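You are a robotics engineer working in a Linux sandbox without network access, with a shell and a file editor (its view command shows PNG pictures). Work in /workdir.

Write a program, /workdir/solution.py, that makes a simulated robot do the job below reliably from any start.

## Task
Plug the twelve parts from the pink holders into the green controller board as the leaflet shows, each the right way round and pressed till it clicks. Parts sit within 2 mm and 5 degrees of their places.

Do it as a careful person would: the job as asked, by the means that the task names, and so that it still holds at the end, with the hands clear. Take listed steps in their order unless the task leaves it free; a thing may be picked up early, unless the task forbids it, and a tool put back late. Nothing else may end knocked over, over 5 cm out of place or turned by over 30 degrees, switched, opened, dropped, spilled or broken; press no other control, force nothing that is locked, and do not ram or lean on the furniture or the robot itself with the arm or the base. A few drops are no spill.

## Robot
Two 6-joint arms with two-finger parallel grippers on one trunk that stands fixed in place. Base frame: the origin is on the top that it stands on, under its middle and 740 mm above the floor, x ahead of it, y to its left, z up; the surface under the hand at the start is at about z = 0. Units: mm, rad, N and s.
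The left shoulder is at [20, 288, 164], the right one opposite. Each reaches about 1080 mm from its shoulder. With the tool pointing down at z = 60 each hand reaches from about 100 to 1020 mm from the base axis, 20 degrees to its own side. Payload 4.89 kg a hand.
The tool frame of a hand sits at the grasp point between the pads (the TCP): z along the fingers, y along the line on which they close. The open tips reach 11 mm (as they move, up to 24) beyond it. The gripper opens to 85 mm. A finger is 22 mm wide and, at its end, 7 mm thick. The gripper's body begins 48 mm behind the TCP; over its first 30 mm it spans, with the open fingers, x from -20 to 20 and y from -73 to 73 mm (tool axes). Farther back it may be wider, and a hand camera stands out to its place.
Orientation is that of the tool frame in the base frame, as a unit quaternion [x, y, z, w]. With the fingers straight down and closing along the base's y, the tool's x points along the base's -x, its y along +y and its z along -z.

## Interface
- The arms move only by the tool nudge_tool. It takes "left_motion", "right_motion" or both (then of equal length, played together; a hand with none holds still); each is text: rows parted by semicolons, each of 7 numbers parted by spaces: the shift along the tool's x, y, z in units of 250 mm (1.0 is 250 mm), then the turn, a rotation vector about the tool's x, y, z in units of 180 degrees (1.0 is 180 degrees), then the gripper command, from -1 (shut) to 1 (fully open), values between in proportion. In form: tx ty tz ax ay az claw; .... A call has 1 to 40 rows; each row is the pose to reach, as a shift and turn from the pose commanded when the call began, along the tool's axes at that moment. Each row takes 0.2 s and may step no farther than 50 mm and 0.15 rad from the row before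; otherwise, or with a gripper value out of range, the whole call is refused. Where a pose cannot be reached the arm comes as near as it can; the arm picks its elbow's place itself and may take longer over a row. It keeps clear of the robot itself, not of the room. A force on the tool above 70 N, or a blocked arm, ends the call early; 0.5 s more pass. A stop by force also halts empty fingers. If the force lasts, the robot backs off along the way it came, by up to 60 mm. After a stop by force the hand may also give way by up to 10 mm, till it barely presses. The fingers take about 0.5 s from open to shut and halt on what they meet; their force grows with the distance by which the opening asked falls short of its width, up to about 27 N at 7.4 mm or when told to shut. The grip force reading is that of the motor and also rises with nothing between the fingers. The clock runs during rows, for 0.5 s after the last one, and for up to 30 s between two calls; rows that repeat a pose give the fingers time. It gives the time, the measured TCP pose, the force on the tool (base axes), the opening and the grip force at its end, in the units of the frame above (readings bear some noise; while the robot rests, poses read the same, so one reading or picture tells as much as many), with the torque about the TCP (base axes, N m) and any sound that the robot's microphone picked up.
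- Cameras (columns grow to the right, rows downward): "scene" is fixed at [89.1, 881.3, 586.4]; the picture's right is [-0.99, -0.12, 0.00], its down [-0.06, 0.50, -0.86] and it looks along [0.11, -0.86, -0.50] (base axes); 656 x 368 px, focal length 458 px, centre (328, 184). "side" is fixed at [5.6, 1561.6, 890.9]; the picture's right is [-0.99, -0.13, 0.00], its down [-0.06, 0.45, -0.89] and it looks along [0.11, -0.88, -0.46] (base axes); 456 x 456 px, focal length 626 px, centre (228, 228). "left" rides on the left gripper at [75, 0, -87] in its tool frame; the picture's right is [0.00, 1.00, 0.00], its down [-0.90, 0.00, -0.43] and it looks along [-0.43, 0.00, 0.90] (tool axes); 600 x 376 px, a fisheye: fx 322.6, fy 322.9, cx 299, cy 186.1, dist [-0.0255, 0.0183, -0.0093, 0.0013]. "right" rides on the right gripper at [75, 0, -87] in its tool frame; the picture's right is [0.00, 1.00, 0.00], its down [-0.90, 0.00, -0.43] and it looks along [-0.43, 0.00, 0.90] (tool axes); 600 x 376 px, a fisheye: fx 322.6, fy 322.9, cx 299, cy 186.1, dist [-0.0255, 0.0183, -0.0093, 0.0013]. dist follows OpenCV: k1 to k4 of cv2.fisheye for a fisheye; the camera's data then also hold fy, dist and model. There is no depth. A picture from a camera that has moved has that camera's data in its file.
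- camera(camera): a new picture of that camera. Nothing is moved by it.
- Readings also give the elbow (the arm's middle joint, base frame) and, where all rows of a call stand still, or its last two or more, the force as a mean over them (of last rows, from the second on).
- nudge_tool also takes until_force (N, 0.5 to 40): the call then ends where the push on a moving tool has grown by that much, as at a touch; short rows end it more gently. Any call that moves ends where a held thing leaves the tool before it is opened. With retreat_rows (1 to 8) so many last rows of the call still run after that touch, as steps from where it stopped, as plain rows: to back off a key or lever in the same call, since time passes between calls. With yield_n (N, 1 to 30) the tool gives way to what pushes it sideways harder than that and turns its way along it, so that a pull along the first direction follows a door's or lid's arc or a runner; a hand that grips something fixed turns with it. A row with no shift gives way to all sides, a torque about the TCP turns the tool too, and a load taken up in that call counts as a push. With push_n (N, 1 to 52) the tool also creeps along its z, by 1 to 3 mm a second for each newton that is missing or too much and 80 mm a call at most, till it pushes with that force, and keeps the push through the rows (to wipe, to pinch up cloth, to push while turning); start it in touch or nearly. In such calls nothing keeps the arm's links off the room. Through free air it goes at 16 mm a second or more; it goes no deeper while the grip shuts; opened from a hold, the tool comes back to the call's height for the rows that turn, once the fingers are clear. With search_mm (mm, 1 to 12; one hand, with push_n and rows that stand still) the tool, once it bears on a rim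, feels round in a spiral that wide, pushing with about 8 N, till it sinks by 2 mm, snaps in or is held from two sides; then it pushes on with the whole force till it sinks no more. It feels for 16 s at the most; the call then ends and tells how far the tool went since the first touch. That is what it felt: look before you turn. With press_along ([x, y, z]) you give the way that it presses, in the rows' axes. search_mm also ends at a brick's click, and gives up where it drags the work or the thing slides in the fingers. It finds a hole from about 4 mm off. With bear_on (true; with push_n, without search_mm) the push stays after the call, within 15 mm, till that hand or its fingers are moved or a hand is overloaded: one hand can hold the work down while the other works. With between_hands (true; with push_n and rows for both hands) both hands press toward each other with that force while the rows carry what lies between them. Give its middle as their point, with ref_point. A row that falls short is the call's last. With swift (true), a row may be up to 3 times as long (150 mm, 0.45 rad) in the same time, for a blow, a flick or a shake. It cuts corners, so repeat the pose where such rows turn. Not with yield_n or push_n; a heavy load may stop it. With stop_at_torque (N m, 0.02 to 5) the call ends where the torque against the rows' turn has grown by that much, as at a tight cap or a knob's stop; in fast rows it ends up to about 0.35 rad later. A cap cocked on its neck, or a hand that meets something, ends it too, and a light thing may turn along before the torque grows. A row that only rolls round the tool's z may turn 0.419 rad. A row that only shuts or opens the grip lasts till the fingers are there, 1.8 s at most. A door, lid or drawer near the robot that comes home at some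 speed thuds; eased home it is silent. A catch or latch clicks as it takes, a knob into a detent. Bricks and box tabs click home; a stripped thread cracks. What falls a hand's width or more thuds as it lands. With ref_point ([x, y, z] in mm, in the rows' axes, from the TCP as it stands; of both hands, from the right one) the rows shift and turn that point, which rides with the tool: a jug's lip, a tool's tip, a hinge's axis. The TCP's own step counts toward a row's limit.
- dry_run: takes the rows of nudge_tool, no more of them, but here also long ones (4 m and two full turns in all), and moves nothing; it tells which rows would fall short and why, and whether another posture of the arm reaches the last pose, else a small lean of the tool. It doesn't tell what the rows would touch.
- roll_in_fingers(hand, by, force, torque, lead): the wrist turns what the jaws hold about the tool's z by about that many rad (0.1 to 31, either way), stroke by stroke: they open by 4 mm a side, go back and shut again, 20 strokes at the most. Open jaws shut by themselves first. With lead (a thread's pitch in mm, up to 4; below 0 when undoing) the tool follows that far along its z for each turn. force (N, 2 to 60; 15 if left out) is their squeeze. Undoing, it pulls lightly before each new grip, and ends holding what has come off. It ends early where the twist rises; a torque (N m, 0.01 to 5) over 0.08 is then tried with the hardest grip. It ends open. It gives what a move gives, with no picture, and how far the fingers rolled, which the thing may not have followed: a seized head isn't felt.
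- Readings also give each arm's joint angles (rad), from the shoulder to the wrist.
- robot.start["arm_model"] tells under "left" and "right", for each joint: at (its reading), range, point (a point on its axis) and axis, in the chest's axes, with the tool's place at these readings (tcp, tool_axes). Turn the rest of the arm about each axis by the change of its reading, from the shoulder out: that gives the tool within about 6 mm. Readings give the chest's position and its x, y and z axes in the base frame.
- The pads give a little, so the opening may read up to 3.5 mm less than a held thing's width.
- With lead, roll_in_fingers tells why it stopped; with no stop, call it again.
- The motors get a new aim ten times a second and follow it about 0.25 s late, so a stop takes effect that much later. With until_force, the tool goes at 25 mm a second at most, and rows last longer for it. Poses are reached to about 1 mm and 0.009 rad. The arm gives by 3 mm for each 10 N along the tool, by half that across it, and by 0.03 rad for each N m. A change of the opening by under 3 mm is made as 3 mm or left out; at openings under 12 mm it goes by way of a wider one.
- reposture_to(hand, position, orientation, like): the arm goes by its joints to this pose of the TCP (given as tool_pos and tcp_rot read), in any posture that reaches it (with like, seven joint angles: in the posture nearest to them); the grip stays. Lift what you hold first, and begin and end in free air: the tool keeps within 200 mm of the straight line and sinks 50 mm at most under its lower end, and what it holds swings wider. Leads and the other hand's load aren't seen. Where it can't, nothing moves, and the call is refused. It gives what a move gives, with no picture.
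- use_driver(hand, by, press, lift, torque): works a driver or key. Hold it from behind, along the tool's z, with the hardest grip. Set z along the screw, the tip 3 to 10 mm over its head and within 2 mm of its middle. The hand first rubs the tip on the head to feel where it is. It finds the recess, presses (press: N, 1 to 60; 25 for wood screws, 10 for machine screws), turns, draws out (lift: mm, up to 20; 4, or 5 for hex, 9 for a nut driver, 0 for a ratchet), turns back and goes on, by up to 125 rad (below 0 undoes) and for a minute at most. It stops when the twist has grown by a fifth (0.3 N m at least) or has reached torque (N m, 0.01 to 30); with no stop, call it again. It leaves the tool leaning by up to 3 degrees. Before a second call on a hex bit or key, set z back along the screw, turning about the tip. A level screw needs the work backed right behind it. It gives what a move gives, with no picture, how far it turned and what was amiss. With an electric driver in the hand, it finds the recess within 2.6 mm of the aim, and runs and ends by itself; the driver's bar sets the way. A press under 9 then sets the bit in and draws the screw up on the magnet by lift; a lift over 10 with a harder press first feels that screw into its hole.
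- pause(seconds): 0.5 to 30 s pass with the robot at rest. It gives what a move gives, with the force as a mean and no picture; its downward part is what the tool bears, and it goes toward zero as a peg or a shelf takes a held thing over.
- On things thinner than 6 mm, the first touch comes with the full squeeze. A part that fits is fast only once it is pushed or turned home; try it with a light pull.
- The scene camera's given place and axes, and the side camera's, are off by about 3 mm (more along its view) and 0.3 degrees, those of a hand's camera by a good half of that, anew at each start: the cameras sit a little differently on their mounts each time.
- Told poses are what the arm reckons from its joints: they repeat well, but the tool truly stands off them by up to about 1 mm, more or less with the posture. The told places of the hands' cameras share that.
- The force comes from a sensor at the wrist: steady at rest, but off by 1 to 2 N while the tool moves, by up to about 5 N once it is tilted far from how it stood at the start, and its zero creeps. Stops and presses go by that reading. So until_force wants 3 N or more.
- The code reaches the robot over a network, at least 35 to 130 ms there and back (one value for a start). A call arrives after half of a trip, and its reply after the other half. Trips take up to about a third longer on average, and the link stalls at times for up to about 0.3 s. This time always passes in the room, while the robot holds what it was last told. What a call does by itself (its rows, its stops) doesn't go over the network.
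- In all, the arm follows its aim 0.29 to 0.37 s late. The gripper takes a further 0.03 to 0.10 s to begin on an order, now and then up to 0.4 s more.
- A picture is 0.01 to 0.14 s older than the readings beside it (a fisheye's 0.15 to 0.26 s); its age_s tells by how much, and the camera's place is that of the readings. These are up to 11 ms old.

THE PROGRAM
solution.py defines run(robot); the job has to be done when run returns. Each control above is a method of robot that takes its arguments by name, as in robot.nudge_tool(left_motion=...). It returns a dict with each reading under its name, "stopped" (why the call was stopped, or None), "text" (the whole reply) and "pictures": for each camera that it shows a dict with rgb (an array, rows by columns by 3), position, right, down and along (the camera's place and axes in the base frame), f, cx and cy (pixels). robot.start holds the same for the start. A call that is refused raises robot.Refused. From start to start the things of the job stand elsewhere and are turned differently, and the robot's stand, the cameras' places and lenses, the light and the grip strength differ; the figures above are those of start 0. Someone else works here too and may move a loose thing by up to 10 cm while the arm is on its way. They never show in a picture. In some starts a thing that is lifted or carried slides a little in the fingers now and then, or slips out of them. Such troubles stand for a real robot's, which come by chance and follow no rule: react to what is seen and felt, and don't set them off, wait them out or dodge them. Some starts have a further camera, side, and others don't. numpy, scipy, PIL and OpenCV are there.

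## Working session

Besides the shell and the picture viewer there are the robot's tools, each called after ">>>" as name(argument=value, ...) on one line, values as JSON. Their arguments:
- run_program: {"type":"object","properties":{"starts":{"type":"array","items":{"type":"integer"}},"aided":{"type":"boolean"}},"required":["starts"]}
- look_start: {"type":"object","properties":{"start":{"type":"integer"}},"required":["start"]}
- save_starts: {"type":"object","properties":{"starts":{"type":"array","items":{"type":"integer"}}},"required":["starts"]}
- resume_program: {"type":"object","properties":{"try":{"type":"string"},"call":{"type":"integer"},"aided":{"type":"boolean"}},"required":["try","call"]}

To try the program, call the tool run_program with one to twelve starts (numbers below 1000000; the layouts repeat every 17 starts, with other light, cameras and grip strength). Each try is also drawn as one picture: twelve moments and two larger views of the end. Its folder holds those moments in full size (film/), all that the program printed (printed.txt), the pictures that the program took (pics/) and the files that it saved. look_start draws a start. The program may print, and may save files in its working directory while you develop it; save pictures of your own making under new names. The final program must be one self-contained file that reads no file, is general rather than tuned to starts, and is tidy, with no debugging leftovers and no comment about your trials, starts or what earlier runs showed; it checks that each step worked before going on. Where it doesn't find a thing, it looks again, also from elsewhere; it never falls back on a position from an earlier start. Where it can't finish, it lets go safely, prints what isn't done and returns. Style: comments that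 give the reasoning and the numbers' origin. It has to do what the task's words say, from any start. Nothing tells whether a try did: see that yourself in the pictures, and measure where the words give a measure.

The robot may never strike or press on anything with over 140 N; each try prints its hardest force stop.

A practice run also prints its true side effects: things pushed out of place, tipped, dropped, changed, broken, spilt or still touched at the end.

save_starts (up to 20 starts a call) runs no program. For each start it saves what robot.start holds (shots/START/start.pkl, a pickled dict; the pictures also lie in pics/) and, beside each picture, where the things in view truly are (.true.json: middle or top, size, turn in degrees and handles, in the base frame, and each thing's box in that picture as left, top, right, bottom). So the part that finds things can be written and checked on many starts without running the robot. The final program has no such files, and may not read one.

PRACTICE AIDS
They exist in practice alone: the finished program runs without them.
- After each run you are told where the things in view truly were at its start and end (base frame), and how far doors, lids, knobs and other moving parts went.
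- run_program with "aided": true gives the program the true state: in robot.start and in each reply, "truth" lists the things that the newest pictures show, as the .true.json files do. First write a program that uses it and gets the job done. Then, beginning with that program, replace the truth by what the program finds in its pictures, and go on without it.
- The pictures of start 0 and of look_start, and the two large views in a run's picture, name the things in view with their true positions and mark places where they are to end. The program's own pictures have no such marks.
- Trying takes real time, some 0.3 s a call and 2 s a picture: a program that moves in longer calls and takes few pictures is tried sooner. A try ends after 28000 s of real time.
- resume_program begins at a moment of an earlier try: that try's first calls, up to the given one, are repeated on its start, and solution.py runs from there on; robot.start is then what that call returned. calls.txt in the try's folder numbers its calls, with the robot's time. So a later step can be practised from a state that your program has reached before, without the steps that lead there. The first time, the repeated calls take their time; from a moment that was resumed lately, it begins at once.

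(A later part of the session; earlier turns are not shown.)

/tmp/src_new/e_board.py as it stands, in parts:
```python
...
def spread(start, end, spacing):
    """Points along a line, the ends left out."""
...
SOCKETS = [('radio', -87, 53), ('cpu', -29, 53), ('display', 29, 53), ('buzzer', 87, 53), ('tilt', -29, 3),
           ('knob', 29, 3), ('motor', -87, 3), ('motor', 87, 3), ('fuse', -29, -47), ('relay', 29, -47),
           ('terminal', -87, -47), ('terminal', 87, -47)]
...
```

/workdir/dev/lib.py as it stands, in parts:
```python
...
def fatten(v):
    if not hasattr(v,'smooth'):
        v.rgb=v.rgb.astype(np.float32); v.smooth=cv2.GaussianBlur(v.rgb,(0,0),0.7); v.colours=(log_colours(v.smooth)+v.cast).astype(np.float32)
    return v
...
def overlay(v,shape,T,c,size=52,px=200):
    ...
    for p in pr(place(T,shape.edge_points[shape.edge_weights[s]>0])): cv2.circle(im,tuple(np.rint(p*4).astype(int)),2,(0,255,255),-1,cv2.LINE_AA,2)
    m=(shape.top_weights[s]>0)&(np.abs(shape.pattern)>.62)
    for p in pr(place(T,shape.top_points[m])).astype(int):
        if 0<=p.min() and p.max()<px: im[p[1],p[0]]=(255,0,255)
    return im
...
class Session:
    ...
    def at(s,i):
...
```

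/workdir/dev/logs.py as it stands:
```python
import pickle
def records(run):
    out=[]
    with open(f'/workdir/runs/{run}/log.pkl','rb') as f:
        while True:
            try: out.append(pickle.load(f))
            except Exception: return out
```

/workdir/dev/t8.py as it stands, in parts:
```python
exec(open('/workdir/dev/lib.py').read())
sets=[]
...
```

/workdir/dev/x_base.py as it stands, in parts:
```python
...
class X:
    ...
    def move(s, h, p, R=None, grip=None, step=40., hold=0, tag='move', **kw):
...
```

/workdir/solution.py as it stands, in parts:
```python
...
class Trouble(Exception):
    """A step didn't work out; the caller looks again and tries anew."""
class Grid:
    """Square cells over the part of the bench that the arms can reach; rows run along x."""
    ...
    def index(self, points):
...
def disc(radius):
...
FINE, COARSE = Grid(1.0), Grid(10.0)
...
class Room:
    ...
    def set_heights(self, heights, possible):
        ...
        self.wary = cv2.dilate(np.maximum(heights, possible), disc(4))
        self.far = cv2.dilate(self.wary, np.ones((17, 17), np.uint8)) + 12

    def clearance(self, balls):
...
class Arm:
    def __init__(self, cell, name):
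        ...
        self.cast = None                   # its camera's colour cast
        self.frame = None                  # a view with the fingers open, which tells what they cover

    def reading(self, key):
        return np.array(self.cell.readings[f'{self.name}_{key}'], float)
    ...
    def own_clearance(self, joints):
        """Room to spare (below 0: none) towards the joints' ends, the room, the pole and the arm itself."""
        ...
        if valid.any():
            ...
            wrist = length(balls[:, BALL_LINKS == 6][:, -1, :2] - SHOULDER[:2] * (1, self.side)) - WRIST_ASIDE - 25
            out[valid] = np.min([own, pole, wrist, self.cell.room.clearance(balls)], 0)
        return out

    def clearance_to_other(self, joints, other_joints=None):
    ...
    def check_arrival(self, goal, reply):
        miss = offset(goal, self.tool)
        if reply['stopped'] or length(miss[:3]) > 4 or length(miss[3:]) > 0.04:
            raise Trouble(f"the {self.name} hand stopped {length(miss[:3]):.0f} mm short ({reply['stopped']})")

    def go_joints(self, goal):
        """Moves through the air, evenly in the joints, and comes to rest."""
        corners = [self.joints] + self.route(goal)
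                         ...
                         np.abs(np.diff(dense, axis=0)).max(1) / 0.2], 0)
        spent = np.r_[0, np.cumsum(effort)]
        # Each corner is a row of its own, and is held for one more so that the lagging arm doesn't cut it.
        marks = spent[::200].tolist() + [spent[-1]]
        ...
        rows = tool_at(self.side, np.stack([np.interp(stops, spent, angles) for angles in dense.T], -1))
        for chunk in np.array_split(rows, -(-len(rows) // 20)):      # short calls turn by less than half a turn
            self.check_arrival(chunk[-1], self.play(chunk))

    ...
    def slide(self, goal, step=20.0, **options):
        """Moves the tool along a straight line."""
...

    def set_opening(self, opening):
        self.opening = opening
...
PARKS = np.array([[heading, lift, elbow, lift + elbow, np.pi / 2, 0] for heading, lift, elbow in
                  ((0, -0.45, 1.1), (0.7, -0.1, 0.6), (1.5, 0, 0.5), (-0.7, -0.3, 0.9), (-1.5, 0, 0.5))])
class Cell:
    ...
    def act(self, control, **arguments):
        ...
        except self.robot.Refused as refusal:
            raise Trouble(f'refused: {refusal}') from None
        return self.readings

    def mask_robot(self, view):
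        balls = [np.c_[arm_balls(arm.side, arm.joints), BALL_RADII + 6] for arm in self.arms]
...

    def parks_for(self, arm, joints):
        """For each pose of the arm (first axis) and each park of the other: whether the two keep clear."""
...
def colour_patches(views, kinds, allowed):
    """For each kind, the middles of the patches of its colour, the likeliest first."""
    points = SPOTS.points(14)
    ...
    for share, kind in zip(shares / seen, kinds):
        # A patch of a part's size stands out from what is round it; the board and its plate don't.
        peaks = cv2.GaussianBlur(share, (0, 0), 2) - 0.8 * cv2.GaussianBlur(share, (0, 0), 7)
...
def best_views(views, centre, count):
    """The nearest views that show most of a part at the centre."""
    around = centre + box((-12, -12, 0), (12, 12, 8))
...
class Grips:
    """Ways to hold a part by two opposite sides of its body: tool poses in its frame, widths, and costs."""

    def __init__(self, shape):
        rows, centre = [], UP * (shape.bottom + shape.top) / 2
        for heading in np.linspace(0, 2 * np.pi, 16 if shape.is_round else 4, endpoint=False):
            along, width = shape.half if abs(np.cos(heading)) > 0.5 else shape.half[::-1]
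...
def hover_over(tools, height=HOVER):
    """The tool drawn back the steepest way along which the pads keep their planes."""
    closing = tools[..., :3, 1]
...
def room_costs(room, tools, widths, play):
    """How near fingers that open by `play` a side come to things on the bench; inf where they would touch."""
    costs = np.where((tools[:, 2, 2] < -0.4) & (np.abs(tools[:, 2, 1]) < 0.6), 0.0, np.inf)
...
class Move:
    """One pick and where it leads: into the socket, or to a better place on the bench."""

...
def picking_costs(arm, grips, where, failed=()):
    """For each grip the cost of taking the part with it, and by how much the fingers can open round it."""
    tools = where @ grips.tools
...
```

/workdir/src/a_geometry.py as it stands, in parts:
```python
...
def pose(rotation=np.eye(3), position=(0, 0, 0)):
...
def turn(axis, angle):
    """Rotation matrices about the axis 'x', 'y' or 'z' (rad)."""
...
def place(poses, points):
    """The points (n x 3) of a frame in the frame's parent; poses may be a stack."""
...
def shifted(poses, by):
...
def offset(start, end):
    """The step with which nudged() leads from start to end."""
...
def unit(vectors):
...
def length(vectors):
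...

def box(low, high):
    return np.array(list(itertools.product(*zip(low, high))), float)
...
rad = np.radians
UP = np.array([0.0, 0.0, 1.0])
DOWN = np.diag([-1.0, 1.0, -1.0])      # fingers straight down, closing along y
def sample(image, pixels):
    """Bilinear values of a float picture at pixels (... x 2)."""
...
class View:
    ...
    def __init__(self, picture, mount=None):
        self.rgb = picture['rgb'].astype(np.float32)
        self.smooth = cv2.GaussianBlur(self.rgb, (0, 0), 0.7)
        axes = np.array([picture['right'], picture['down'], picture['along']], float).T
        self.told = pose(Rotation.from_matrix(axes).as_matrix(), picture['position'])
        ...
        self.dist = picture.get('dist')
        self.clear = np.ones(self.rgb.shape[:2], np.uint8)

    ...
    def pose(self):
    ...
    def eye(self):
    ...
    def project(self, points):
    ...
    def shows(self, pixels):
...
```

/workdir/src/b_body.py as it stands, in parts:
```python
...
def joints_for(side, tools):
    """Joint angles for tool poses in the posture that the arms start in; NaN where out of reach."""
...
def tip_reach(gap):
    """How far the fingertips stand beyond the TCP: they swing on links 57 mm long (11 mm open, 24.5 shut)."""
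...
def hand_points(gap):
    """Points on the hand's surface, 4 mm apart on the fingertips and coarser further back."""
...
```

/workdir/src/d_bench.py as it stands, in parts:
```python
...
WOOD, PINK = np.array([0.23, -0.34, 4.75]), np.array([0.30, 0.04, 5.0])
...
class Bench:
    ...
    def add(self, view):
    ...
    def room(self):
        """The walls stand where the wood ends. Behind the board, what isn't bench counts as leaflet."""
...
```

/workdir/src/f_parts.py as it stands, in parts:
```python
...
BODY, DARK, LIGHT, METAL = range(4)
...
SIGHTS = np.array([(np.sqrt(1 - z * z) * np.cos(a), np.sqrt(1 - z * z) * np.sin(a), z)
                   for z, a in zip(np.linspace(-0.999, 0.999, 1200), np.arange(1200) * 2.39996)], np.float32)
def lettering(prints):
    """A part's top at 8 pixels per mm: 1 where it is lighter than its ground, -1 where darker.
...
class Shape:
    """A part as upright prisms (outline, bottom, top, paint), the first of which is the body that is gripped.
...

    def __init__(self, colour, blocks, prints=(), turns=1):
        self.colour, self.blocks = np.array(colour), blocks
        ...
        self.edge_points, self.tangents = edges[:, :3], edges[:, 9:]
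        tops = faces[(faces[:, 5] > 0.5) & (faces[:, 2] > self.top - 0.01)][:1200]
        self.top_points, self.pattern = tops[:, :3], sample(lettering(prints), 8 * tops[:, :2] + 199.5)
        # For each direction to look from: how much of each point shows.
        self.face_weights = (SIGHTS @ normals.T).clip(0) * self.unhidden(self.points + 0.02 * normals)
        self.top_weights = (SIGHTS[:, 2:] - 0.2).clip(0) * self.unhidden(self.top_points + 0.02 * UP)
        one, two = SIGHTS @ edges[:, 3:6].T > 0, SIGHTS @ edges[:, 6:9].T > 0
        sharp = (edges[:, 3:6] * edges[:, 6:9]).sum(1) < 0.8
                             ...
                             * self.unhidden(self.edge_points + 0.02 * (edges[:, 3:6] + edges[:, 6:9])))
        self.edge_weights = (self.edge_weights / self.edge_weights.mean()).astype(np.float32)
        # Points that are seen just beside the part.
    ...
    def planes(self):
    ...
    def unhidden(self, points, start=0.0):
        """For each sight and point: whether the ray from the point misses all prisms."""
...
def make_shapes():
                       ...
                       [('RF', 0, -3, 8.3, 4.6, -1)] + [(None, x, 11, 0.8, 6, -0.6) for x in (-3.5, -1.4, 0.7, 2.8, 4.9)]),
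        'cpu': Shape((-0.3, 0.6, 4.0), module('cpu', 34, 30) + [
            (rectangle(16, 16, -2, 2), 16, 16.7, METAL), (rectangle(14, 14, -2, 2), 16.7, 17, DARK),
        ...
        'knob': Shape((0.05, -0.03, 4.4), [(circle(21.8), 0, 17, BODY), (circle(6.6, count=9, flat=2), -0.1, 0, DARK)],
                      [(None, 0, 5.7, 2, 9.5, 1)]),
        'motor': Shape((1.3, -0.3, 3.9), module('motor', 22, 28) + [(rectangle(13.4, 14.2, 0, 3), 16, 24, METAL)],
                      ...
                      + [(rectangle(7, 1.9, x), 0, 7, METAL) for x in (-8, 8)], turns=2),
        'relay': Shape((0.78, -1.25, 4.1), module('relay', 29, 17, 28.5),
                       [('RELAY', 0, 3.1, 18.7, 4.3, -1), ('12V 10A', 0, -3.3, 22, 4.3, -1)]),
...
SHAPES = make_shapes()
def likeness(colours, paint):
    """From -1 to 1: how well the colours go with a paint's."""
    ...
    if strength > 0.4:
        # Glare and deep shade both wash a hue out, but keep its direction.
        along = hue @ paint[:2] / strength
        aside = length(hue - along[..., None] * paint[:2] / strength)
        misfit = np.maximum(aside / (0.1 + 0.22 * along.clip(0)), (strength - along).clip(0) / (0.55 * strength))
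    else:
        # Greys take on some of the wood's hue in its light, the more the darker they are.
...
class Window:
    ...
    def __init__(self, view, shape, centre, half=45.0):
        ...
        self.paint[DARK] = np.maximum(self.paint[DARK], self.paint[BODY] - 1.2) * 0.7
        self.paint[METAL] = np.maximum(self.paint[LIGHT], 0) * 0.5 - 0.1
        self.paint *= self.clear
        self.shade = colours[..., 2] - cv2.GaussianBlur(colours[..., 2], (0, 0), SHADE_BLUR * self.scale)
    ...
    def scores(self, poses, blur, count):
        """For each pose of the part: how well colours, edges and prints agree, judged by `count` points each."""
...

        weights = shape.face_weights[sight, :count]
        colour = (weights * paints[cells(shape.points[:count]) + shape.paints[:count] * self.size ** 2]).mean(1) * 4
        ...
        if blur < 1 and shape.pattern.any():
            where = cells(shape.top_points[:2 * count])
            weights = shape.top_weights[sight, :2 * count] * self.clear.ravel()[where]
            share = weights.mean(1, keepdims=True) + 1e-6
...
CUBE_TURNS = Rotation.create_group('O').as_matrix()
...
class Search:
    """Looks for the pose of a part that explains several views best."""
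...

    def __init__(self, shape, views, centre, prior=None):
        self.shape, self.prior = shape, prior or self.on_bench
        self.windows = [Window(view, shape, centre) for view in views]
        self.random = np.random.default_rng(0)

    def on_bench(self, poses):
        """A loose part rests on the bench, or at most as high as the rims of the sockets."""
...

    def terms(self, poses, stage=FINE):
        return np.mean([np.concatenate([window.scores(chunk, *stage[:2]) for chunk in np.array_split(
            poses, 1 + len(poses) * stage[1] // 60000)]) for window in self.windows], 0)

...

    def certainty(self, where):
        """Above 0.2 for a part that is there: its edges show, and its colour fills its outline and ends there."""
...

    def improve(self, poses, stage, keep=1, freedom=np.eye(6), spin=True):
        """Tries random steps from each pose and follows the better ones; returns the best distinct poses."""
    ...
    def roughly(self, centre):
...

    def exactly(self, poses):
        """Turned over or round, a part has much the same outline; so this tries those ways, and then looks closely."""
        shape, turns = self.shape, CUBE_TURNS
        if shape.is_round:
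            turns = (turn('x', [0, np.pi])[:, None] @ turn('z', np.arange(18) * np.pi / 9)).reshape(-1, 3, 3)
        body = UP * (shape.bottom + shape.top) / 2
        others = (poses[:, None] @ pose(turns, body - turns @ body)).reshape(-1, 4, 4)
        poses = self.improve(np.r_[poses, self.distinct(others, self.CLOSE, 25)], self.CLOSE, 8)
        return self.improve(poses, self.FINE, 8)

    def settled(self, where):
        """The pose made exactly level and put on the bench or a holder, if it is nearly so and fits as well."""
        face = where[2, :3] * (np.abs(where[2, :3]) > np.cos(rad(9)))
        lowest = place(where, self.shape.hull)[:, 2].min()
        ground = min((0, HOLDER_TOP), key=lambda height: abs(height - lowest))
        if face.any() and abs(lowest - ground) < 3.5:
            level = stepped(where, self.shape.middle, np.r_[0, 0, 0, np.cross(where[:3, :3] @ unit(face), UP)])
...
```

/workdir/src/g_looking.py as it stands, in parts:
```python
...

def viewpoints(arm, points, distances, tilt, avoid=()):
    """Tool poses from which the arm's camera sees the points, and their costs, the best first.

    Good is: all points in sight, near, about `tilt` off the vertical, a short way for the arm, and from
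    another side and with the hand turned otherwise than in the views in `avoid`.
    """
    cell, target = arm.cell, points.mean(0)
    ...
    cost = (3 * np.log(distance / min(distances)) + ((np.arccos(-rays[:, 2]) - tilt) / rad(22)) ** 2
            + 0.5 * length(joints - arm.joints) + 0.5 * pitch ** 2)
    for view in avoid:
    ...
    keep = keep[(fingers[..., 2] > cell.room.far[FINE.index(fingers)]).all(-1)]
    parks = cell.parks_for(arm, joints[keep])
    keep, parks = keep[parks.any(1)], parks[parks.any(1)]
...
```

View /workdir/v/a.png

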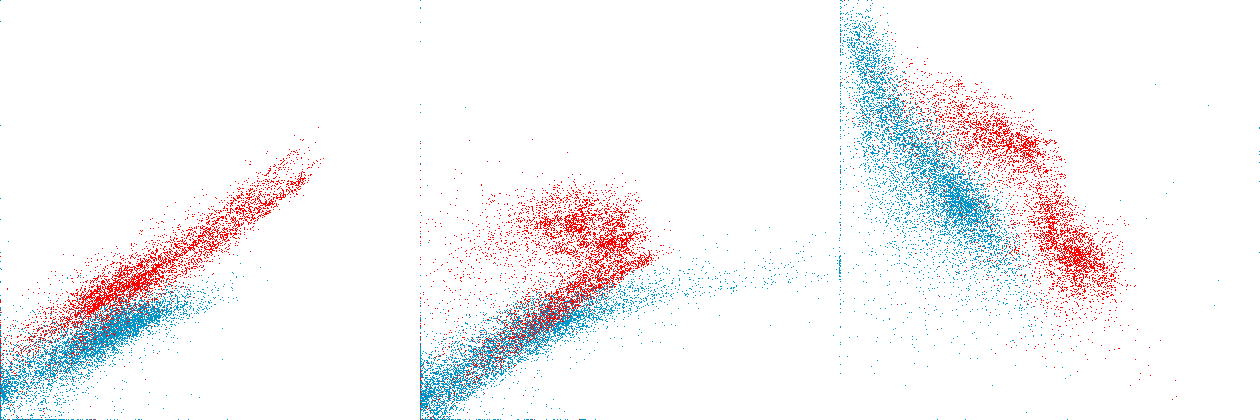

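View /workdir/v/b.png

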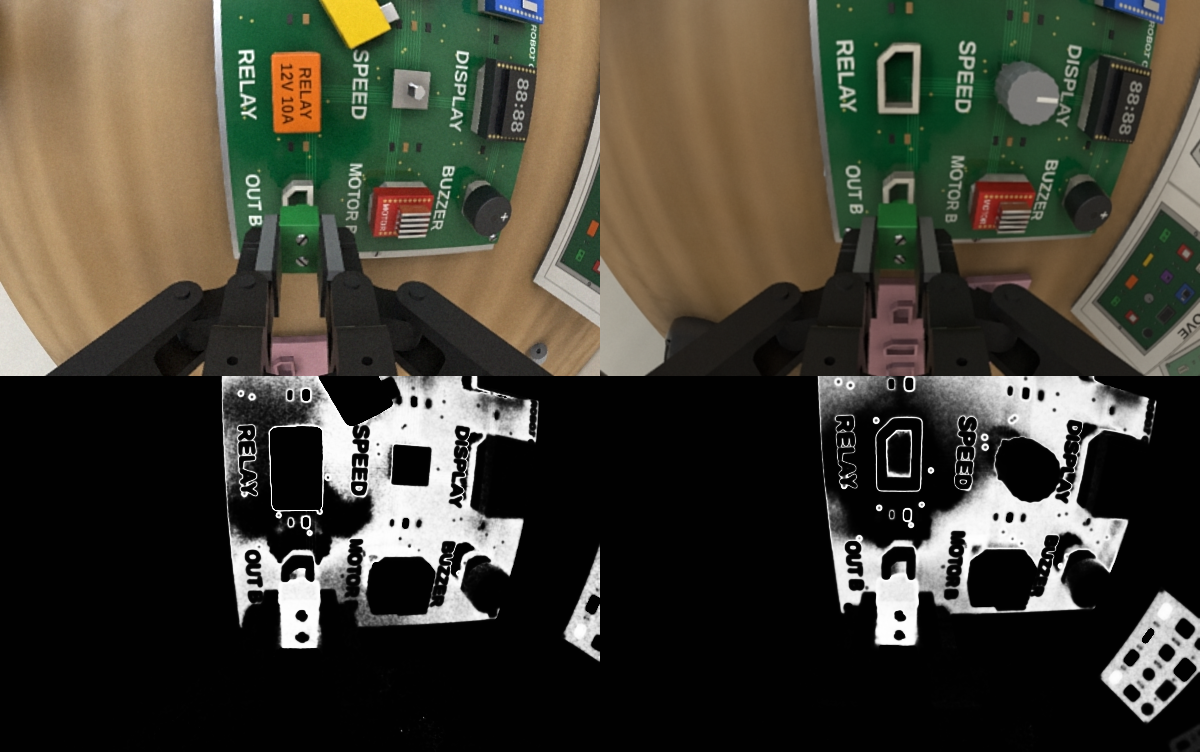

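```bash
cd /workdir; cp -r src /tmp/src_017; python - <<'E'
import re
def sub(path, old, new, count=1):
    s=open(path).read(); assert s.count(old)>=1, (path, old); open(path,'w').write(s.replace(old,new,count))

# geometry
sub('src/a_geometry.py', """        self.rgb = picture['rgb'].astype(np.float32)
        self.smooth = cv2.GaussianBlur(self.rgb, (0, 0), 0.7)
""", """        self.smooth = cv2.GaussianBlur(picture['rgb'].astype(np.float32), (0, 0), 0.7)
""")
sub('src/a_geometry.py', "np.ones(self.rgb.shape[:2], np.uint8)", "np.ones(self.smooth.shape[:2], np.uint8)")
sub('src/a_geometry.py', """def box(low, high):""", """def batches(items, size):
    return [items[start:start + size] for start in range(0, len(items), size)]


def box(low, high):""")

# motion
p='src/c_motion.py'
sub(p, """        self.far = cv2.dilate(self.wary, np.ones((17, 17), np.uint8)) + 12
""", """        # Someone may have put a part anywhere, and the tallest is 28.5 mm high.
        self.far = cv2.dilate(self.wary, np.ones((17, 17), np.uint8)).clip(21) + 12
""")
sub(p, """        self.frame = None                  # a view with the fingers open, which tells what they cover
""", """        self.frame = None                  # a view with the fingers open, which tells what they cover
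        self.blocked = []                  # joint angles at which it has got stuck, and isn't sent again
""")
sub(p, """            out[valid] = np.min([own, pole, wrist, self.cell.room.clearance(balls)], 0)
""", """            stuck = [200 * (length(joints[valid] - angles) - 0.2) for angles in self.blocked]
            out[valid] = np.min([own, pole, wrist, self.cell.room.clearance(balls), *stuck], 0)
""")
sub(p, """        miss = offset(goal, self.tool)
        if reply['stopped'] or length(miss[:3]) > 4 or length(miss[3:]) > 0.04:
            raise""", """        miss = offset(goal, self.tool)
        if 'held thing left' in (reply['stopped'] or ''):
            raise Trouble(f'the {self.name} hand has lost its load')
        if reply['stopped'] or length(miss[:3]) > 4 or length(miss[3:]) > 0.04:
            self.blocked.append(self.joints)
            raise""")
sub(p, """        spent = np.r_[0, np.cumsum(effort)]
""", """        spent = np.r_[0, np.cumsum(effort)] * (1.6 if len(self.load) else 1)      # a load is carried more gently
""")
sub(p, """        for chunk in np.array_split(rows, -(-len(rows) // 20)):      # short calls turn by less than half a turn
""", """        for chunk in np.array_split(rows, -(-len(rows) // 22)):      # short calls turn by less than half a turn
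""")
sub(p, """    def set_opening(self, opening):""", """    def reach(self, goal, step=20.0):
        \"\"\"Slides to the goal, with a second go if friction or the give of the arm has left it off.\"\"\"
        reply = self.slide(goal, step)
        if not reply['stopped'] and length(offset(goal, self.tool)[:3]) > 1.2:
            reply = self.slide(goal, step)
        self.check_arrival(goal, reply)

    def set_opening(self, opening):""")
sub(p, """        self.random = np.random.default_rng(0)
        self.arms""", """        self.random = np.random.default_rng(0)
        self.clicks = 0
        self.arms""")
sub(p, """            raise Trouble(f'refused: {refusal}') from None
        return self.readings
""", """            raise Trouble(f'refused: {refusal}') from None
        self.clicks += any(word in str(self.readings.get('heard')) for word in ('snap', 'click'))
        return self.readings
""")
s=open(p).read(); i=s.index("    def parks_for(")
s=s[:i]+'''    def room_at_parks(self, arm, joints):
        """For each pose of the arm (first axis) and each park of the other: the room between the two."""
        rooms = np.stack([arm.clearance_to_other(joints, park) for park in PARKS], -1)
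        return np.where(arm.other.own_clearance(PARKS) > 0, rooms, -1000)

    def make_way(self, arm, joints):
        """Parks the other arm so that this one can take all these joint angles."""
        rooms, other = self.room_at_parks(arm, joints).min(0), arm.other
        if rooms.max() <= 0:
            raise Trouble('the arms would meet')
        parks = PARKS[rooms >= min(rooms.max(), 25)]
        if np.abs(other.joints - parks).max(1).min() < 0.1:
            return
        try:
            if other.clearance_to_other(parks[:1])[0] < 0:
                raise Trouble('the park is taken')
            other.go_joints(parks[0])
        except Trouble:
            arm.go_joints(PARKS[0])
            other.go_joints(parks[0])
'''
open(p,'w').write(s)

p='src/g_looking.py'
sub(p, "parks = cell.parks_for(arm, joints[keep])", "parks = cell.room_at_parks(arm, joints[keep]) > 10")
sub(p, "def viewpoints(arm, points, distances, tilt, avoid=()):", "def viewpoints(arm, points, distances, tilt, avoid, side):")
sub(p, """    Good is: all points in sight, near, about `tilt` off the vertical, a short way for the arm, and from
    another side and with the hand turned otherwise than in the views in `avoid`.
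""", """    Good is: all points in sight, near, about `tilt` off the vertical, a short way for the arm, from the
    direction `side` (if that isn't zero), and from elsewhere and turned otherwise than the views in `avoid`.
""")
sub(p, "+ 0.5 * length(joints - arm.joints) + 0.5 * pitch ** 2)", "+ 0.5 * length(joints - arm.joints) + 0.5 * pitch ** 2 + 12 * rays @ side)")

# parts
p='src/f_parts.py'
sub(p, "def __init__(self, colour, blocks, prints=(), turns=1):", "def __init__(self, colour, blocks, prints=(), underside=(), turns=1):")
sub(p, """        tops = faces[(faces[:, 5] > 0.5) & (faces[:, 2] > self.top - 0.01)][:1200]
        self.top_points, self.pattern = tops[:, :3], sample(lettering(prints), 8 * tops[:, :2] + 199.5)
        # For each direction to look from: how much of each point shows.
        self.face_weights = (SIGHTS @ normals.T).clip(0) * self.unhidden(self.points + 0.02 * normals)
        self.top_weights = (SIGHTS[:, 2:] - 0.2).clip(0) * self.unhidden(self.top_points + 0.02 * UP)
""", """        on_top = (faces[:, 5] > 0.5) & (faces[:, 2] > self.top - 0.01)
        printed = faces[on_top | (faces[:, 5] < -0.5) & bool(underside)][:1200]
        self.print_points = printed[:, :3]
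        self.pattern = np.where(printed[:, 5] > 0, *(sample(lettering(marks), 8 * printed[:, :2] + 199.5)
                                                     for marks in (prints, underside)))
        # For each direction to look from: how much of each point shows.
        self.face_weights = np.float16((SIGHTS @ normals.T).clip(0) * self.unhidden(self.points + 0.02 * normals))
        self.print_weights = np.float16((SIGHTS @ printed[:, 3:6].T - 0.2).clip(0)
                                        * self.unhidden(self.print_points + 0.02 * printed[:, 3:6]))
""")
sub(p, "(self.edge_weights / self.edge_weights.mean()).astype(np.float32)", "np.float16(self.edge_weights / self.edge_weights.mean())")
sub(p, """                      [(None, 0, 5.7, 2, 9.5, 1)]),""", """                      [(None, 0, 5.7, 2, 9.5, 1)], [(None, 0, 0.4, 5.5, 5, -1)]),""")
sub(p, "'cpu': Shape((-0.3, 0.6, 4.0)", "'cpu': Shape((-0.4, 0.58, 4.0)")
sub(p, "'relay': Shape((0.78, -1.25, 4.1)", "'relay': Shape((0.8, -1.1, 4.1)")
sub(p, """        # Glare and deep shade both wash a hue out, but keep its direction.
        along = hue @ paint[:2] / strength
        aside = length(hue - along[..., None] * paint[:2] / strength)
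        misfit = np.maximum(aside / (0.1 + 0.22 * along.clip(0)), (strength - along).clip(0) / (0.55 * strength))
""", """        # Glare and deep shade both wash a hue out, but keep its direction; it counts while it outdoes the wood's.
        along = hue @ paint[:2] / strength
        aside = length(hue - along[..., None] * paint[:2] / strength)
        weakest = 0.28 + max(WOOD[:2] @ paint[:2] / strength, 0)
        misfit = np.maximum(aside / (0.1 + 0.22 * along.clip(0)), (strength - along).clip(0) / (strength - weakest))
        if paint[1] < 0 and paint[0] < 0:      # the board is green too, but bluer at the same brightness
            misfit = np.maximum(misfit, 1 + 4 * (hue[..., 1] + np.minimum(0.43 * (5.6 - colours[..., 2]), 0.63)))
""")
sub(p, """        self.paint[METAL] = np.maximum(self.paint[LIGHT], 0) * 0.5 - 0.1
""", """        coloured = self.paint[BODY].clip(0) * (length(shape.colour[:2]) > 0.4)
        self.paint[METAL] = 0.5 * (self.paint[LIGHT].clip(0) - coloured) - 0.1
""")
sub(p, "weights = shape.face_weights[sight, :count]", "weights = shape.face_weights[sight, :count].astype(np.float32)")
sub(p, "where = cells(shape.top_points[:2 * count])", "where = cells(shape.print_points[:2 * count])")
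sub(p, "shape.top_weights[sight, :2 * count]", "shape.print_weights[sight, :2 * count]")
sub(p, """    def __init__(self, shape, views, centre, prior=None):
        self.shape, self.prior = shape, prior or self.on_bench
""", """    def __init__(self, shape, views, centre, prior=lambda poses: 0):
        self.shape, self.prior = shape, prior
""")
s=open(p).read(); i=s.index("    def on_bench("); j=s.index("    def terms(")
s=s[:i]+s[j:]
i=s.index("    def certainty("); j=s.index("    def improve(")
s=s[:i]+'''    def sharpness(self, where):
        """How well the part's edges and print show at this pose, whatever glare has done to its colour."""
        return self.terms(where[None])[0] @ (0, 0, 1, 0.5)

    def certainty(self, where):
        """Above 0.2 for a part that is there: its edges show, and its colour fills its outline and ends there."""
        colour, halo, _, _ = self.terms(where[None])[0]
        return self.sharpness(where) * np.clip(1.3 * colour + 0.7, 0, 1) * np.clip(1.2 - 1.4 * halo, 0, 1)

'''+s[j:]
i=s.index("    def exactly("); j=s.index("    def settled(")
s=s[:i]+'''    def exactly(self, poses):
        """Turned over or round, a part has much the same outline; so this tries those ways, and then looks closely."""
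        body = UP * (self.shape.bottom + self.shape.top) / 2

        def turned(poses, turns):
            return (poses[:, None] @ pose(turns, body - turns @ body)).reshape(-1, 4, 4)

        others = self.distinct(turned(poses, CUBE_TURNS), self.CLOSE, 25, False)
        poses = self.improve(np.r_[poses, others], self.CLOSE, 8, spin=False)
        if self.shape.is_round:      # only the print tells its ends and its spin, and that takes a close look
            spins = turned(self.improve(poses, self.FINE, 3, spin=False), turn('z', np.arange(36) * np.pi / 18))
            poses = np.r_[self.distinct(spins, self.FINE, 5),
                          self.distinct(turned(spins[:36], turn('x', [np.pi])), self.FINE, 3)]
        return self.improve(poses, self.FINE, 8)

'''+s[j:]
open(p,'w').write(s)
sub(p, "        return np.mean([np.concatenate([window.scores(chunk, *stage[:2]) for chunk in np.array_split(\n            poses, 1 + len(poses) * stage[1] // 60000)]) for window in self.windows], 0)",
       "        return np.mean([np.concatenate([window.scores(some, *stage[:2]) for some in batches(poses, 60000 // stage[1])])\n                        for window in self.windows], 0)")
sub('dev/lib.py','shape.top_weights','shape.print_weights'); sub('dev/lib.py','shape.top_points','shape.print_points')
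sub('dev/lib.py',"v.rgb=v.rgb.astype(np.float32); v.smooth","v.rgb=v.rgb.astype(np.float32); v.smooth")
E
cat > src/h_finding.py <<'E'


# ---------------------------------------------------------------- finding the parts

SPOTS = Grid(3.0)
COUNTS = {kind: [socket[0] for socket in SOCKETS].count(kind) for kind in SHAPES}


class Part:
    def __init__(self, kind, where, certainty):
        self.kind, self.shape, self.pose, self.certainty = kind, SHAPES[kind], where, certainty
        self.examined = False      # seen from close by, and not touched since
        self.failed = []           # tool poses with which it couldn't be gripped

    @property
    def middle(self):
        return place(self.pose, self.shape.middle[None])[0]


def resting(shape, ground):
    """A prior for Search: a loose part isn't sunk in the bench, doesn't hover, and most often stands upright."""
    def prior(poses):
        points = place(poses, shape.edge_points[:60])
        sunk = -1.5 - points[..., 2].min(-1)
        hovering = (points[..., 2] - ground[FINE.index(points)]).min(-1) - 2
        # The map of the ground may be out of date, so that hovering costs no more than a weak clue is worth.
        return 0.01 * poses[:, 2, 2] - 0.02 * sunk.clip(0) - 0.02 * hovering.clip(0, 3) - 0.002 * hovering.clip(0)

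    return prior


def colour_patches(views, kinds, allowed):
    """For each kind, the middles of the patches of its colour, the likeliest first."""
    points = SPOTS.points(14)
    # What no picture shows counts as of every colour, so that the rim of the unseen doesn't stand out.
    shares, seen = np.full((len(kinds),) + SPOTS.shape, 0.01), np.full(SPOTS.shape, 0.01)
    for view in views:
        steep = unit(view.eye - points)[..., 2]
        near = steep > 0.45
        pixels = view.project(points[near])
        weight = view.shows(pixels) * (400 * steep[near] / length(view.eye - points[near])) ** 4
        colours = sample(view.colours, pixels)
        seen[near] += weight
        for share, kind in zip(shares, kinds):
            share[near] += weight * likeness(colours, SHAPES[kind].colour).clip(0)
    patches = {}
    for share, kind in zip(shares / seen, kinds):
        # A patch of a part's size stands out from what is round it; the board and its plate don't.
        peaks = cv2.GaussianBlur(share, (0, 0), 2) - 0.8 * cv2.GaussianBlur(share, (0, 0), 7)
        found = (peaks == cv2.dilate(peaks, disc(7))) & (peaks > 0.08) & allowed & (seen > 0.05)
        patches[kind] = points[found][np.argsort(-peaks[found])]
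    return patches


def best_views(views, centre, count):
    """The nearest views that show most of a part at the centre."""
    around = centre + box((-12, -12, 0), (12, 12, 8))
    showing = [view for view in views if view.shows(view.project(around)).mean() > 0.7 and unit(view.eye - centre)[2] > 0.4]
    return sorted(showing, key=lambda view: length(view.eye - centre))[:count]


def find_parts(views, wanted, allowed, ground, taken):
    """Up to wanted[kind] parts of each kind, where `allowed` and not at the points taken[kind]."""
    def is_free(kind, point):
        return all(length((point - other)[:2]) > 14 for other in taken[kind] + [part.middle for part in found])

    guesses, found = [], []
    for kind, centres in colour_patches(views, list(wanted), allowed).items():
        for centre in [centre for centre in centres if is_free(kind, centre)][:wanted[kind] + 6]:
            if best_views(views, centre, 1):
                search = Search(SHAPES[kind], best_views(views, centre, 3), centre, resting(SHAPES[kind], ground))
                where = search.improve(search.roughly(centre), search.FINE)[0]
                guesses.append(Part(kind, where, search.certainty(where)))
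    # Greys and blacks look alike, so each place goes to the kind that is surest of it.
    for part in sorted(guesses, key=lambda part: -part.certainty):
        if (part.certainty > 0.1 and is_free(part.kind, part.middle)
                and [other.kind for other in found].count(part.kind) < wanted[part.kind]):
            found.append(part)
    return found
E
cat > src/i_grips.py <<'E'


# ---------------------------------------------------------------- choosing grips

PAD_WIDTH, PAD_LENGTH = 22.0, 36.0
HOVER = 45.0      # how far over a grip the hand stops to look, and how far it lifts
# The costs in this section only rank the ways to go on; a plain grip from above costs about 2.
SETTING_DOWN, STANDING_UP = 2.0, 9.0


def headings(shape):
    """The turns about a part's axis at which its body offers two opposite sides."""
    return np.linspace(0, 2 * np.pi, 12 if shape.is_round else 4, endpoint=False)


class Grips:
    """Ways to hold a part by two opposite sides of its body: tool poses in its frame, widths, and costs.

    The lean is the angle between the fingers and the part's axis. Grips of one family differ only in
    where the pads sit.
    """

    def __init__(self, shape):
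        rows, centre = [], UP * (shape.bottom + shape.top) / 2
        leans = rad([-8, 8, -22, 22, *range(-165, 181, 15)])
        for family, (heading, lean) in enumerate(itertools.product(headings(shape), leans)):
            along, half = shape.half if abs(np.cos(heading)) > 0.5 else shape.half[::-1]
            # A round body gives each pad a line to press on; it holds as well as a strip 14 mm wide.
            along, gain = (1.0, 7.0) if shape.is_round else (along, 1.0)
            face = np.stack(np.meshgrid(spread(np.array([-along]), np.array([along]), 1), 0,
                                        spread(np.array([shape.bottom]), np.array([shape.top]), 0.5)),
                            -1).reshape(-1, 3) - centre
            axes = turn('y', lean) @ DOWN
            x, _, z = (face @ axes).T
            for aside in (0, -5, 5, -10, 10):
                between = np.abs(x - aside) < PAD_WIDTH / 2
                for depth in (3.2, 4.5, 6.5, 8, 10.5, 13, 16) if between.any() else ():
                    tip = z[between].min() - 0.25 + depth
                    touched = face[between & (z < tip) & (z > tip - PAD_LENGTH)]
                    area = 0.5 * gain * len(touched)
                    if area > 25 and tip < z.max() + 8:
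                        cost = 200 / area + 8 / depth + (touched[:, 0].mean() / 5) ** 2 + abs(aside) / 8
                        tcp = centre + axes @ (aside, 0, tip - tip_reach(2 * half))
                        rows.append((pose(turn('z', heading)) @ pose(axes, tcp), 2 * half, cost, lean, family))
        self.tools, self.widths, self.costs, self.leans, self.families = map(np.array, zip(*rows))

    def best(self, costs, most):
        """The cheapest grip of each of the cheapest families."""
        order = np.argsort(costs)[:np.isfinite(costs).sum()]
        return order[np.sort(np.unique(self.families[order], return_index=True)[1])][:most]


GRIPS = {kind: Grips(shape) for kind, shape in SHAPES.items()}


def hover_over(tools, height=HOVER):
    """The tool drawn back the steepest way along which the pads keep their planes."""
    closing = tools[..., :3, 1]
    return shifted(tools, height * unit(UP - closing * closing[..., 2:]))


def slant_costs(tools):
    """The more a hand slants, the nearer its body comes to the bench; beyond 66 degrees it lies on it."""
    down, roll = -tools[..., 2, 2], np.abs(tools[..., 2, 1])
    return np.where((down > 0.4) & (roll < 0.6), 3 * (1 - down) + 6 * roll ** 2, np.inf)


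def room_costs(room, tools, widths, play):
    """How near fingers that open by `play` a side come to things on the bench; inf where they would touch."""
    costs = np.zeros(len(tools))
    for width in np.unique(widths):
        for gap, height in ((width + 2 * play, 0), (width, 0), (width + 2 * play, 8), (width + 2 * play, 20)):
            outline = hand_points(gap)
            for some in batches(np.nonzero(np.isfinite(costs) & (widths == width))[0], 500):
                points = place(hover_over(tools[some], height), outline)
                cells = FINE.index(points)
                # Only the fingertips may come as near as a millimetre.
                over = points[..., 2] - np.where(outline[:, 2] < -20, 6, 1)
                worry = (room.wary[cells] + 0.5 - over).max(1).clip(0, 4) * 0.7
                costs[some] = np.where((over > room.near[cells]).all(1), np.maximum(costs[some], worry), np.inf)
    return costs


def arm_costs(arm, tools):
    """What it takes the arm to come down to each of the tool poses; inf where it can't."""
    joints = joints_for(arm.side, np.array([tools, hover_over(tools), shifted(tools, HOVER * UP)]))
    costs = np.full(len(tools), np.inf)
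    for some in batches(np.nonzero(np.ptp(joints, axis=0).max(-1) < 0.6)[0], 200):
        clearance = arm.own_clearance(joints[:, some]).min(0)
        some, clearance = some[clearance > 0], clearance[clearance > 0]
        if len(some):
            rooms = np.min([arm.cell.room_at_parks(arm, angles[some]) for angles in joints[:2]], 0)
            clearance = np.minimum(clearance, rooms.max(1))
            costs[some] = np.where(clearance > 0, 2.5 * np.exp(-clearance.clip(0) / 8), np.inf)
    return costs


class Move:
    """One pick and where it leads: into the socket, or to a better place on the bench."""

    def __init__(self, cost, arm, grips, index, goal, plugs):
        self.cost, self.arm, self.index, self.goal, self.plugs = cost, arm, index, goal, plugs
        self.grip, self.width = grips.tools[index], grips.widths[index]
        self.play = 5.0      # by how much the fingers open round the part, on each side


class Planner:
    """Finds the best way to bring a part to one of its seats, or nearer to that by way of a spot on the bench."""

    def __init__(self, cell, part, seats, spots):
        self.cell, self.part, self.seats, self.spots = cell, part, seats, np.array(spots)
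        self.grips = grips = GRIPS[part.kind]
        # Leaning grips push less straight, so they are for what can't be done otherwise.
        self.plugging = np.tile(np.where(np.abs(grips.leans) < rad(46), (grips.leans / rad(11)) ** 2, np.inf), (len(seats), 1))
        self.by_arm = {arm: np.full(grips.families.max() + 1, np.inf) for arm in cell.arms}
        for seat, costs in zip(seats, self.plugging):
            some = np.isfinite(costs)
            costs[some] += room_costs(cell.room, seat @ grips.tools[some], grips.widths[some], 3.5)
            some = grips.best(costs + grips.costs, 200)
            for arm, families in self.by_arm.items():
                np.minimum.at(families, grips.families[some], arm_costs(arm, seat @ grips.tools[some]))

    def picking_costs(self):
        """For each grip the cost of taking the part with it, and by how much the fingers can open round it."""
        grips, tools = self.grips, self.part.pose @ self.grips.tools
        costs = grips.costs + slant_costs(tools)
        for tool in self.part.failed:
            miss = offset(tool, tools)
            costs += 5 * np.exp(-(length(miss[:, :3]) / 6) ** 2 - (length(miss[:, 3:]) / 0.4) ** 2)
        some, plays = np.isfinite(costs), np.full(len(costs), 5.0)
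        wide, narrow = (room_costs(self.cell.room, tools[some], grips.widths[some], play) for play in (5, 2.5))
        costs[some] += np.minimum(wide, narrow + 2)
        plays[some] = np.where(wide <= narrow + 2, 5, 2.5)
        return costs, plays

    def resting_poses(self, face):
        """The part on the bench at each of the spots, turned by `face` and then every way round."""
        shape = self.part.shape
        rotations = turn('z', np.arange(12) * np.pi / 6) @ face
        poses = pose(rotations, self.spots[:, None] - rotations @ shape.middle).reshape(-1, 4, 4)
        poses[:, 2, 3] -= place(poses, shape.hull)[..., 2].min(1)
        return poses

    def on_bare_bench(self, where, costs):
        """The costs of the grips, with their slant at this pose; inf for those that would touch the bench."""
        tools = where @ self.grips.tools
        costs = costs + slant_costs(tools)
        for width in np.unique(self.grips.widths):
            some = np.isfinite(costs) & (self.grips.widths == width)
            lowest = (tools[some, 2, :3] @ hand_points(width).T).min(1) + tools[some, 2, 3]
            costs[some] += np.where(lowest > 1, 0, np.inf)
        return costs

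    def onward_costs(self, poses):
        """What is still to do from each resting pose: a pick that plugs the part in, or that stands it up."""
        grips, least = self.grips, np.full(len(poses), np.inf)
        for arm in self.cell.arms:
            later = self.plugging.min(0) + self.by_arm[arm][grips.families]
            if poses[0, 2, 2] < 0.5:
                later = np.minimum(later, np.where(np.abs(grips.leans) < rad(46), STANDING_UP, np.inf))
            costs = self.on_bare_bench(poses[0], grips.costs + later)
            for grip in grips.best(costs, 16):
                some = least > costs[grip] + 0.5
                least[some] = np.minimum(least[some], costs[grip] + arm_costs(arm, poses[some] @ grips.tools[grip]))
        return least

    def cheapest(self, best, picks, grips, goals, costs, plugs):
        """Of the moves with these grips, goals and costs so far, the best if it beats `best`; else that."""
        for arm, picking in picks(grips).items():
            totals = costs + picking
            for some in batches(np.argsort(totals), 150):
                some = some[totals[some] < (best.cost if best else np.inf)]
                if not len(some):
                    break
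                tools = goals[some] @ self.grips.tools[grips[some]]
                totals[some] += arm_costs(arm, tools)
                if not plugs:
                    totals[some] += room_costs(self.cell.room, tools, self.grips.widths[grips[some]], 5)
                i = some[totals[some].argmin()]
                if totals[i] < (best.cost if best else np.inf):
                    best = Move(totals[i], arm, self.grips, grips[i], goals[i], plugs)
        return best

    def set_down(self, best, picks, picking):
        shape = self.part.shape
        for face in [np.eye(3), *turn('x', np.pi / 2) @ turn('z', headings(shape))] if len(self.spots) else ():
            poses = self.resting_poses(face)
            # A part that stands on a narrow foot may topple.
            wobble = 8 * face[2, 2] * (np.abs(shape.blocks[1][0][:, 1]).max() < 2)
            costs = self.on_bare_bench(poses[0], picking + SETTING_DOWN + wobble)
            grips = self.grips.best(costs, 30)
            if len(grips) and (not best or costs[grips[0]] + (1 if face[2, 2] > 0.5 else 6) < best.cost):
                costs = np.add.outer(costs[grips], self.onward_costs(poses) + 0.1 * (np.arange(len(poses)) // 12))
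                best = self.cheapest(best, picks, np.repeat(grips, len(poses)), np.tile(poses, (len(grips), 1, 1)),
                                     costs.ravel(), False)
        return best

    def next_move(self):
        def picks(grips):
            distinct, back = np.unique(grips, return_inverse=True)
            return {arm: arm_costs(arm, self.part.pose @ self.grips.tools[distinct])[back] for arm in self.cell.arms}

        best = None
        picking, plays = self.picking_costs()
        for seat, costs in zip(self.seats, self.plugging + picking):
            grips = self.grips.best(costs, 200)
            best = self.cheapest(best, picks, grips, np.tile(seat, (len(grips), 1, 1)), costs[grips], True)
        best = self.set_down(best, picks, picking)
        if best is None:
            raise Trouble(f'no way to grip the {self.part.kind}')
        best.play = plays[best.index]
        return best

    def put_away(self, move):
        """The best way to set down a part that is already held."""
        picking = np.where(np.arange(len(self.grips.costs)) == move.index, 0, np.inf)
        best = self.set_down(None, lambda grips: {move.arm: 0}, picking)
        if best is None:
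            raise Trouble(f'no place for the {self.part.kind}')
        return best


def plan_press(cell, part):
    """The arm and the tool pose with which shut fingers touch the middle of the part's top."""
    yaws, leans = np.array(list(itertools.product(rad(np.arange(0, 360, 30)), rad([0, -10, 10, -20, 20, -30, 30])))).T
    axes = part.pose[:3, :3] @ turn('z', yaws) @ turn('y', leans) @ DOWN
    # Leaning fingers touch with their lower edge.
    edges = np.c_[-PAD_WIDTH / 2 * np.sign(leans), 0 * leans, np.full(len(leans), tip_reach(0))]
    tools = pose(axes, place(part.pose, part.shape.height * UP[None]) - (axes @ edges[..., None])[..., 0])
    costs = (leans / rad(11)) ** 2 + room_costs(cell.room, tools, np.zeros(len(tools)), 0)
    costs = np.array([costs + arm_costs(arm, tools) + 0.01 * length(offset(arm.tool, tools) * (0.1, 0.1, 0.1, 9, 9, 9))
                      for arm in cell.arms])
    if not np.isfinite(costs.min()):
        raise Trouble(f'no way to press the {part.kind}')
    arm, best = np.unravel_index(costs.argmin(), costs.shape)
    return cell.arms[arm], tools[best]
E
```

```text
(no output)
```

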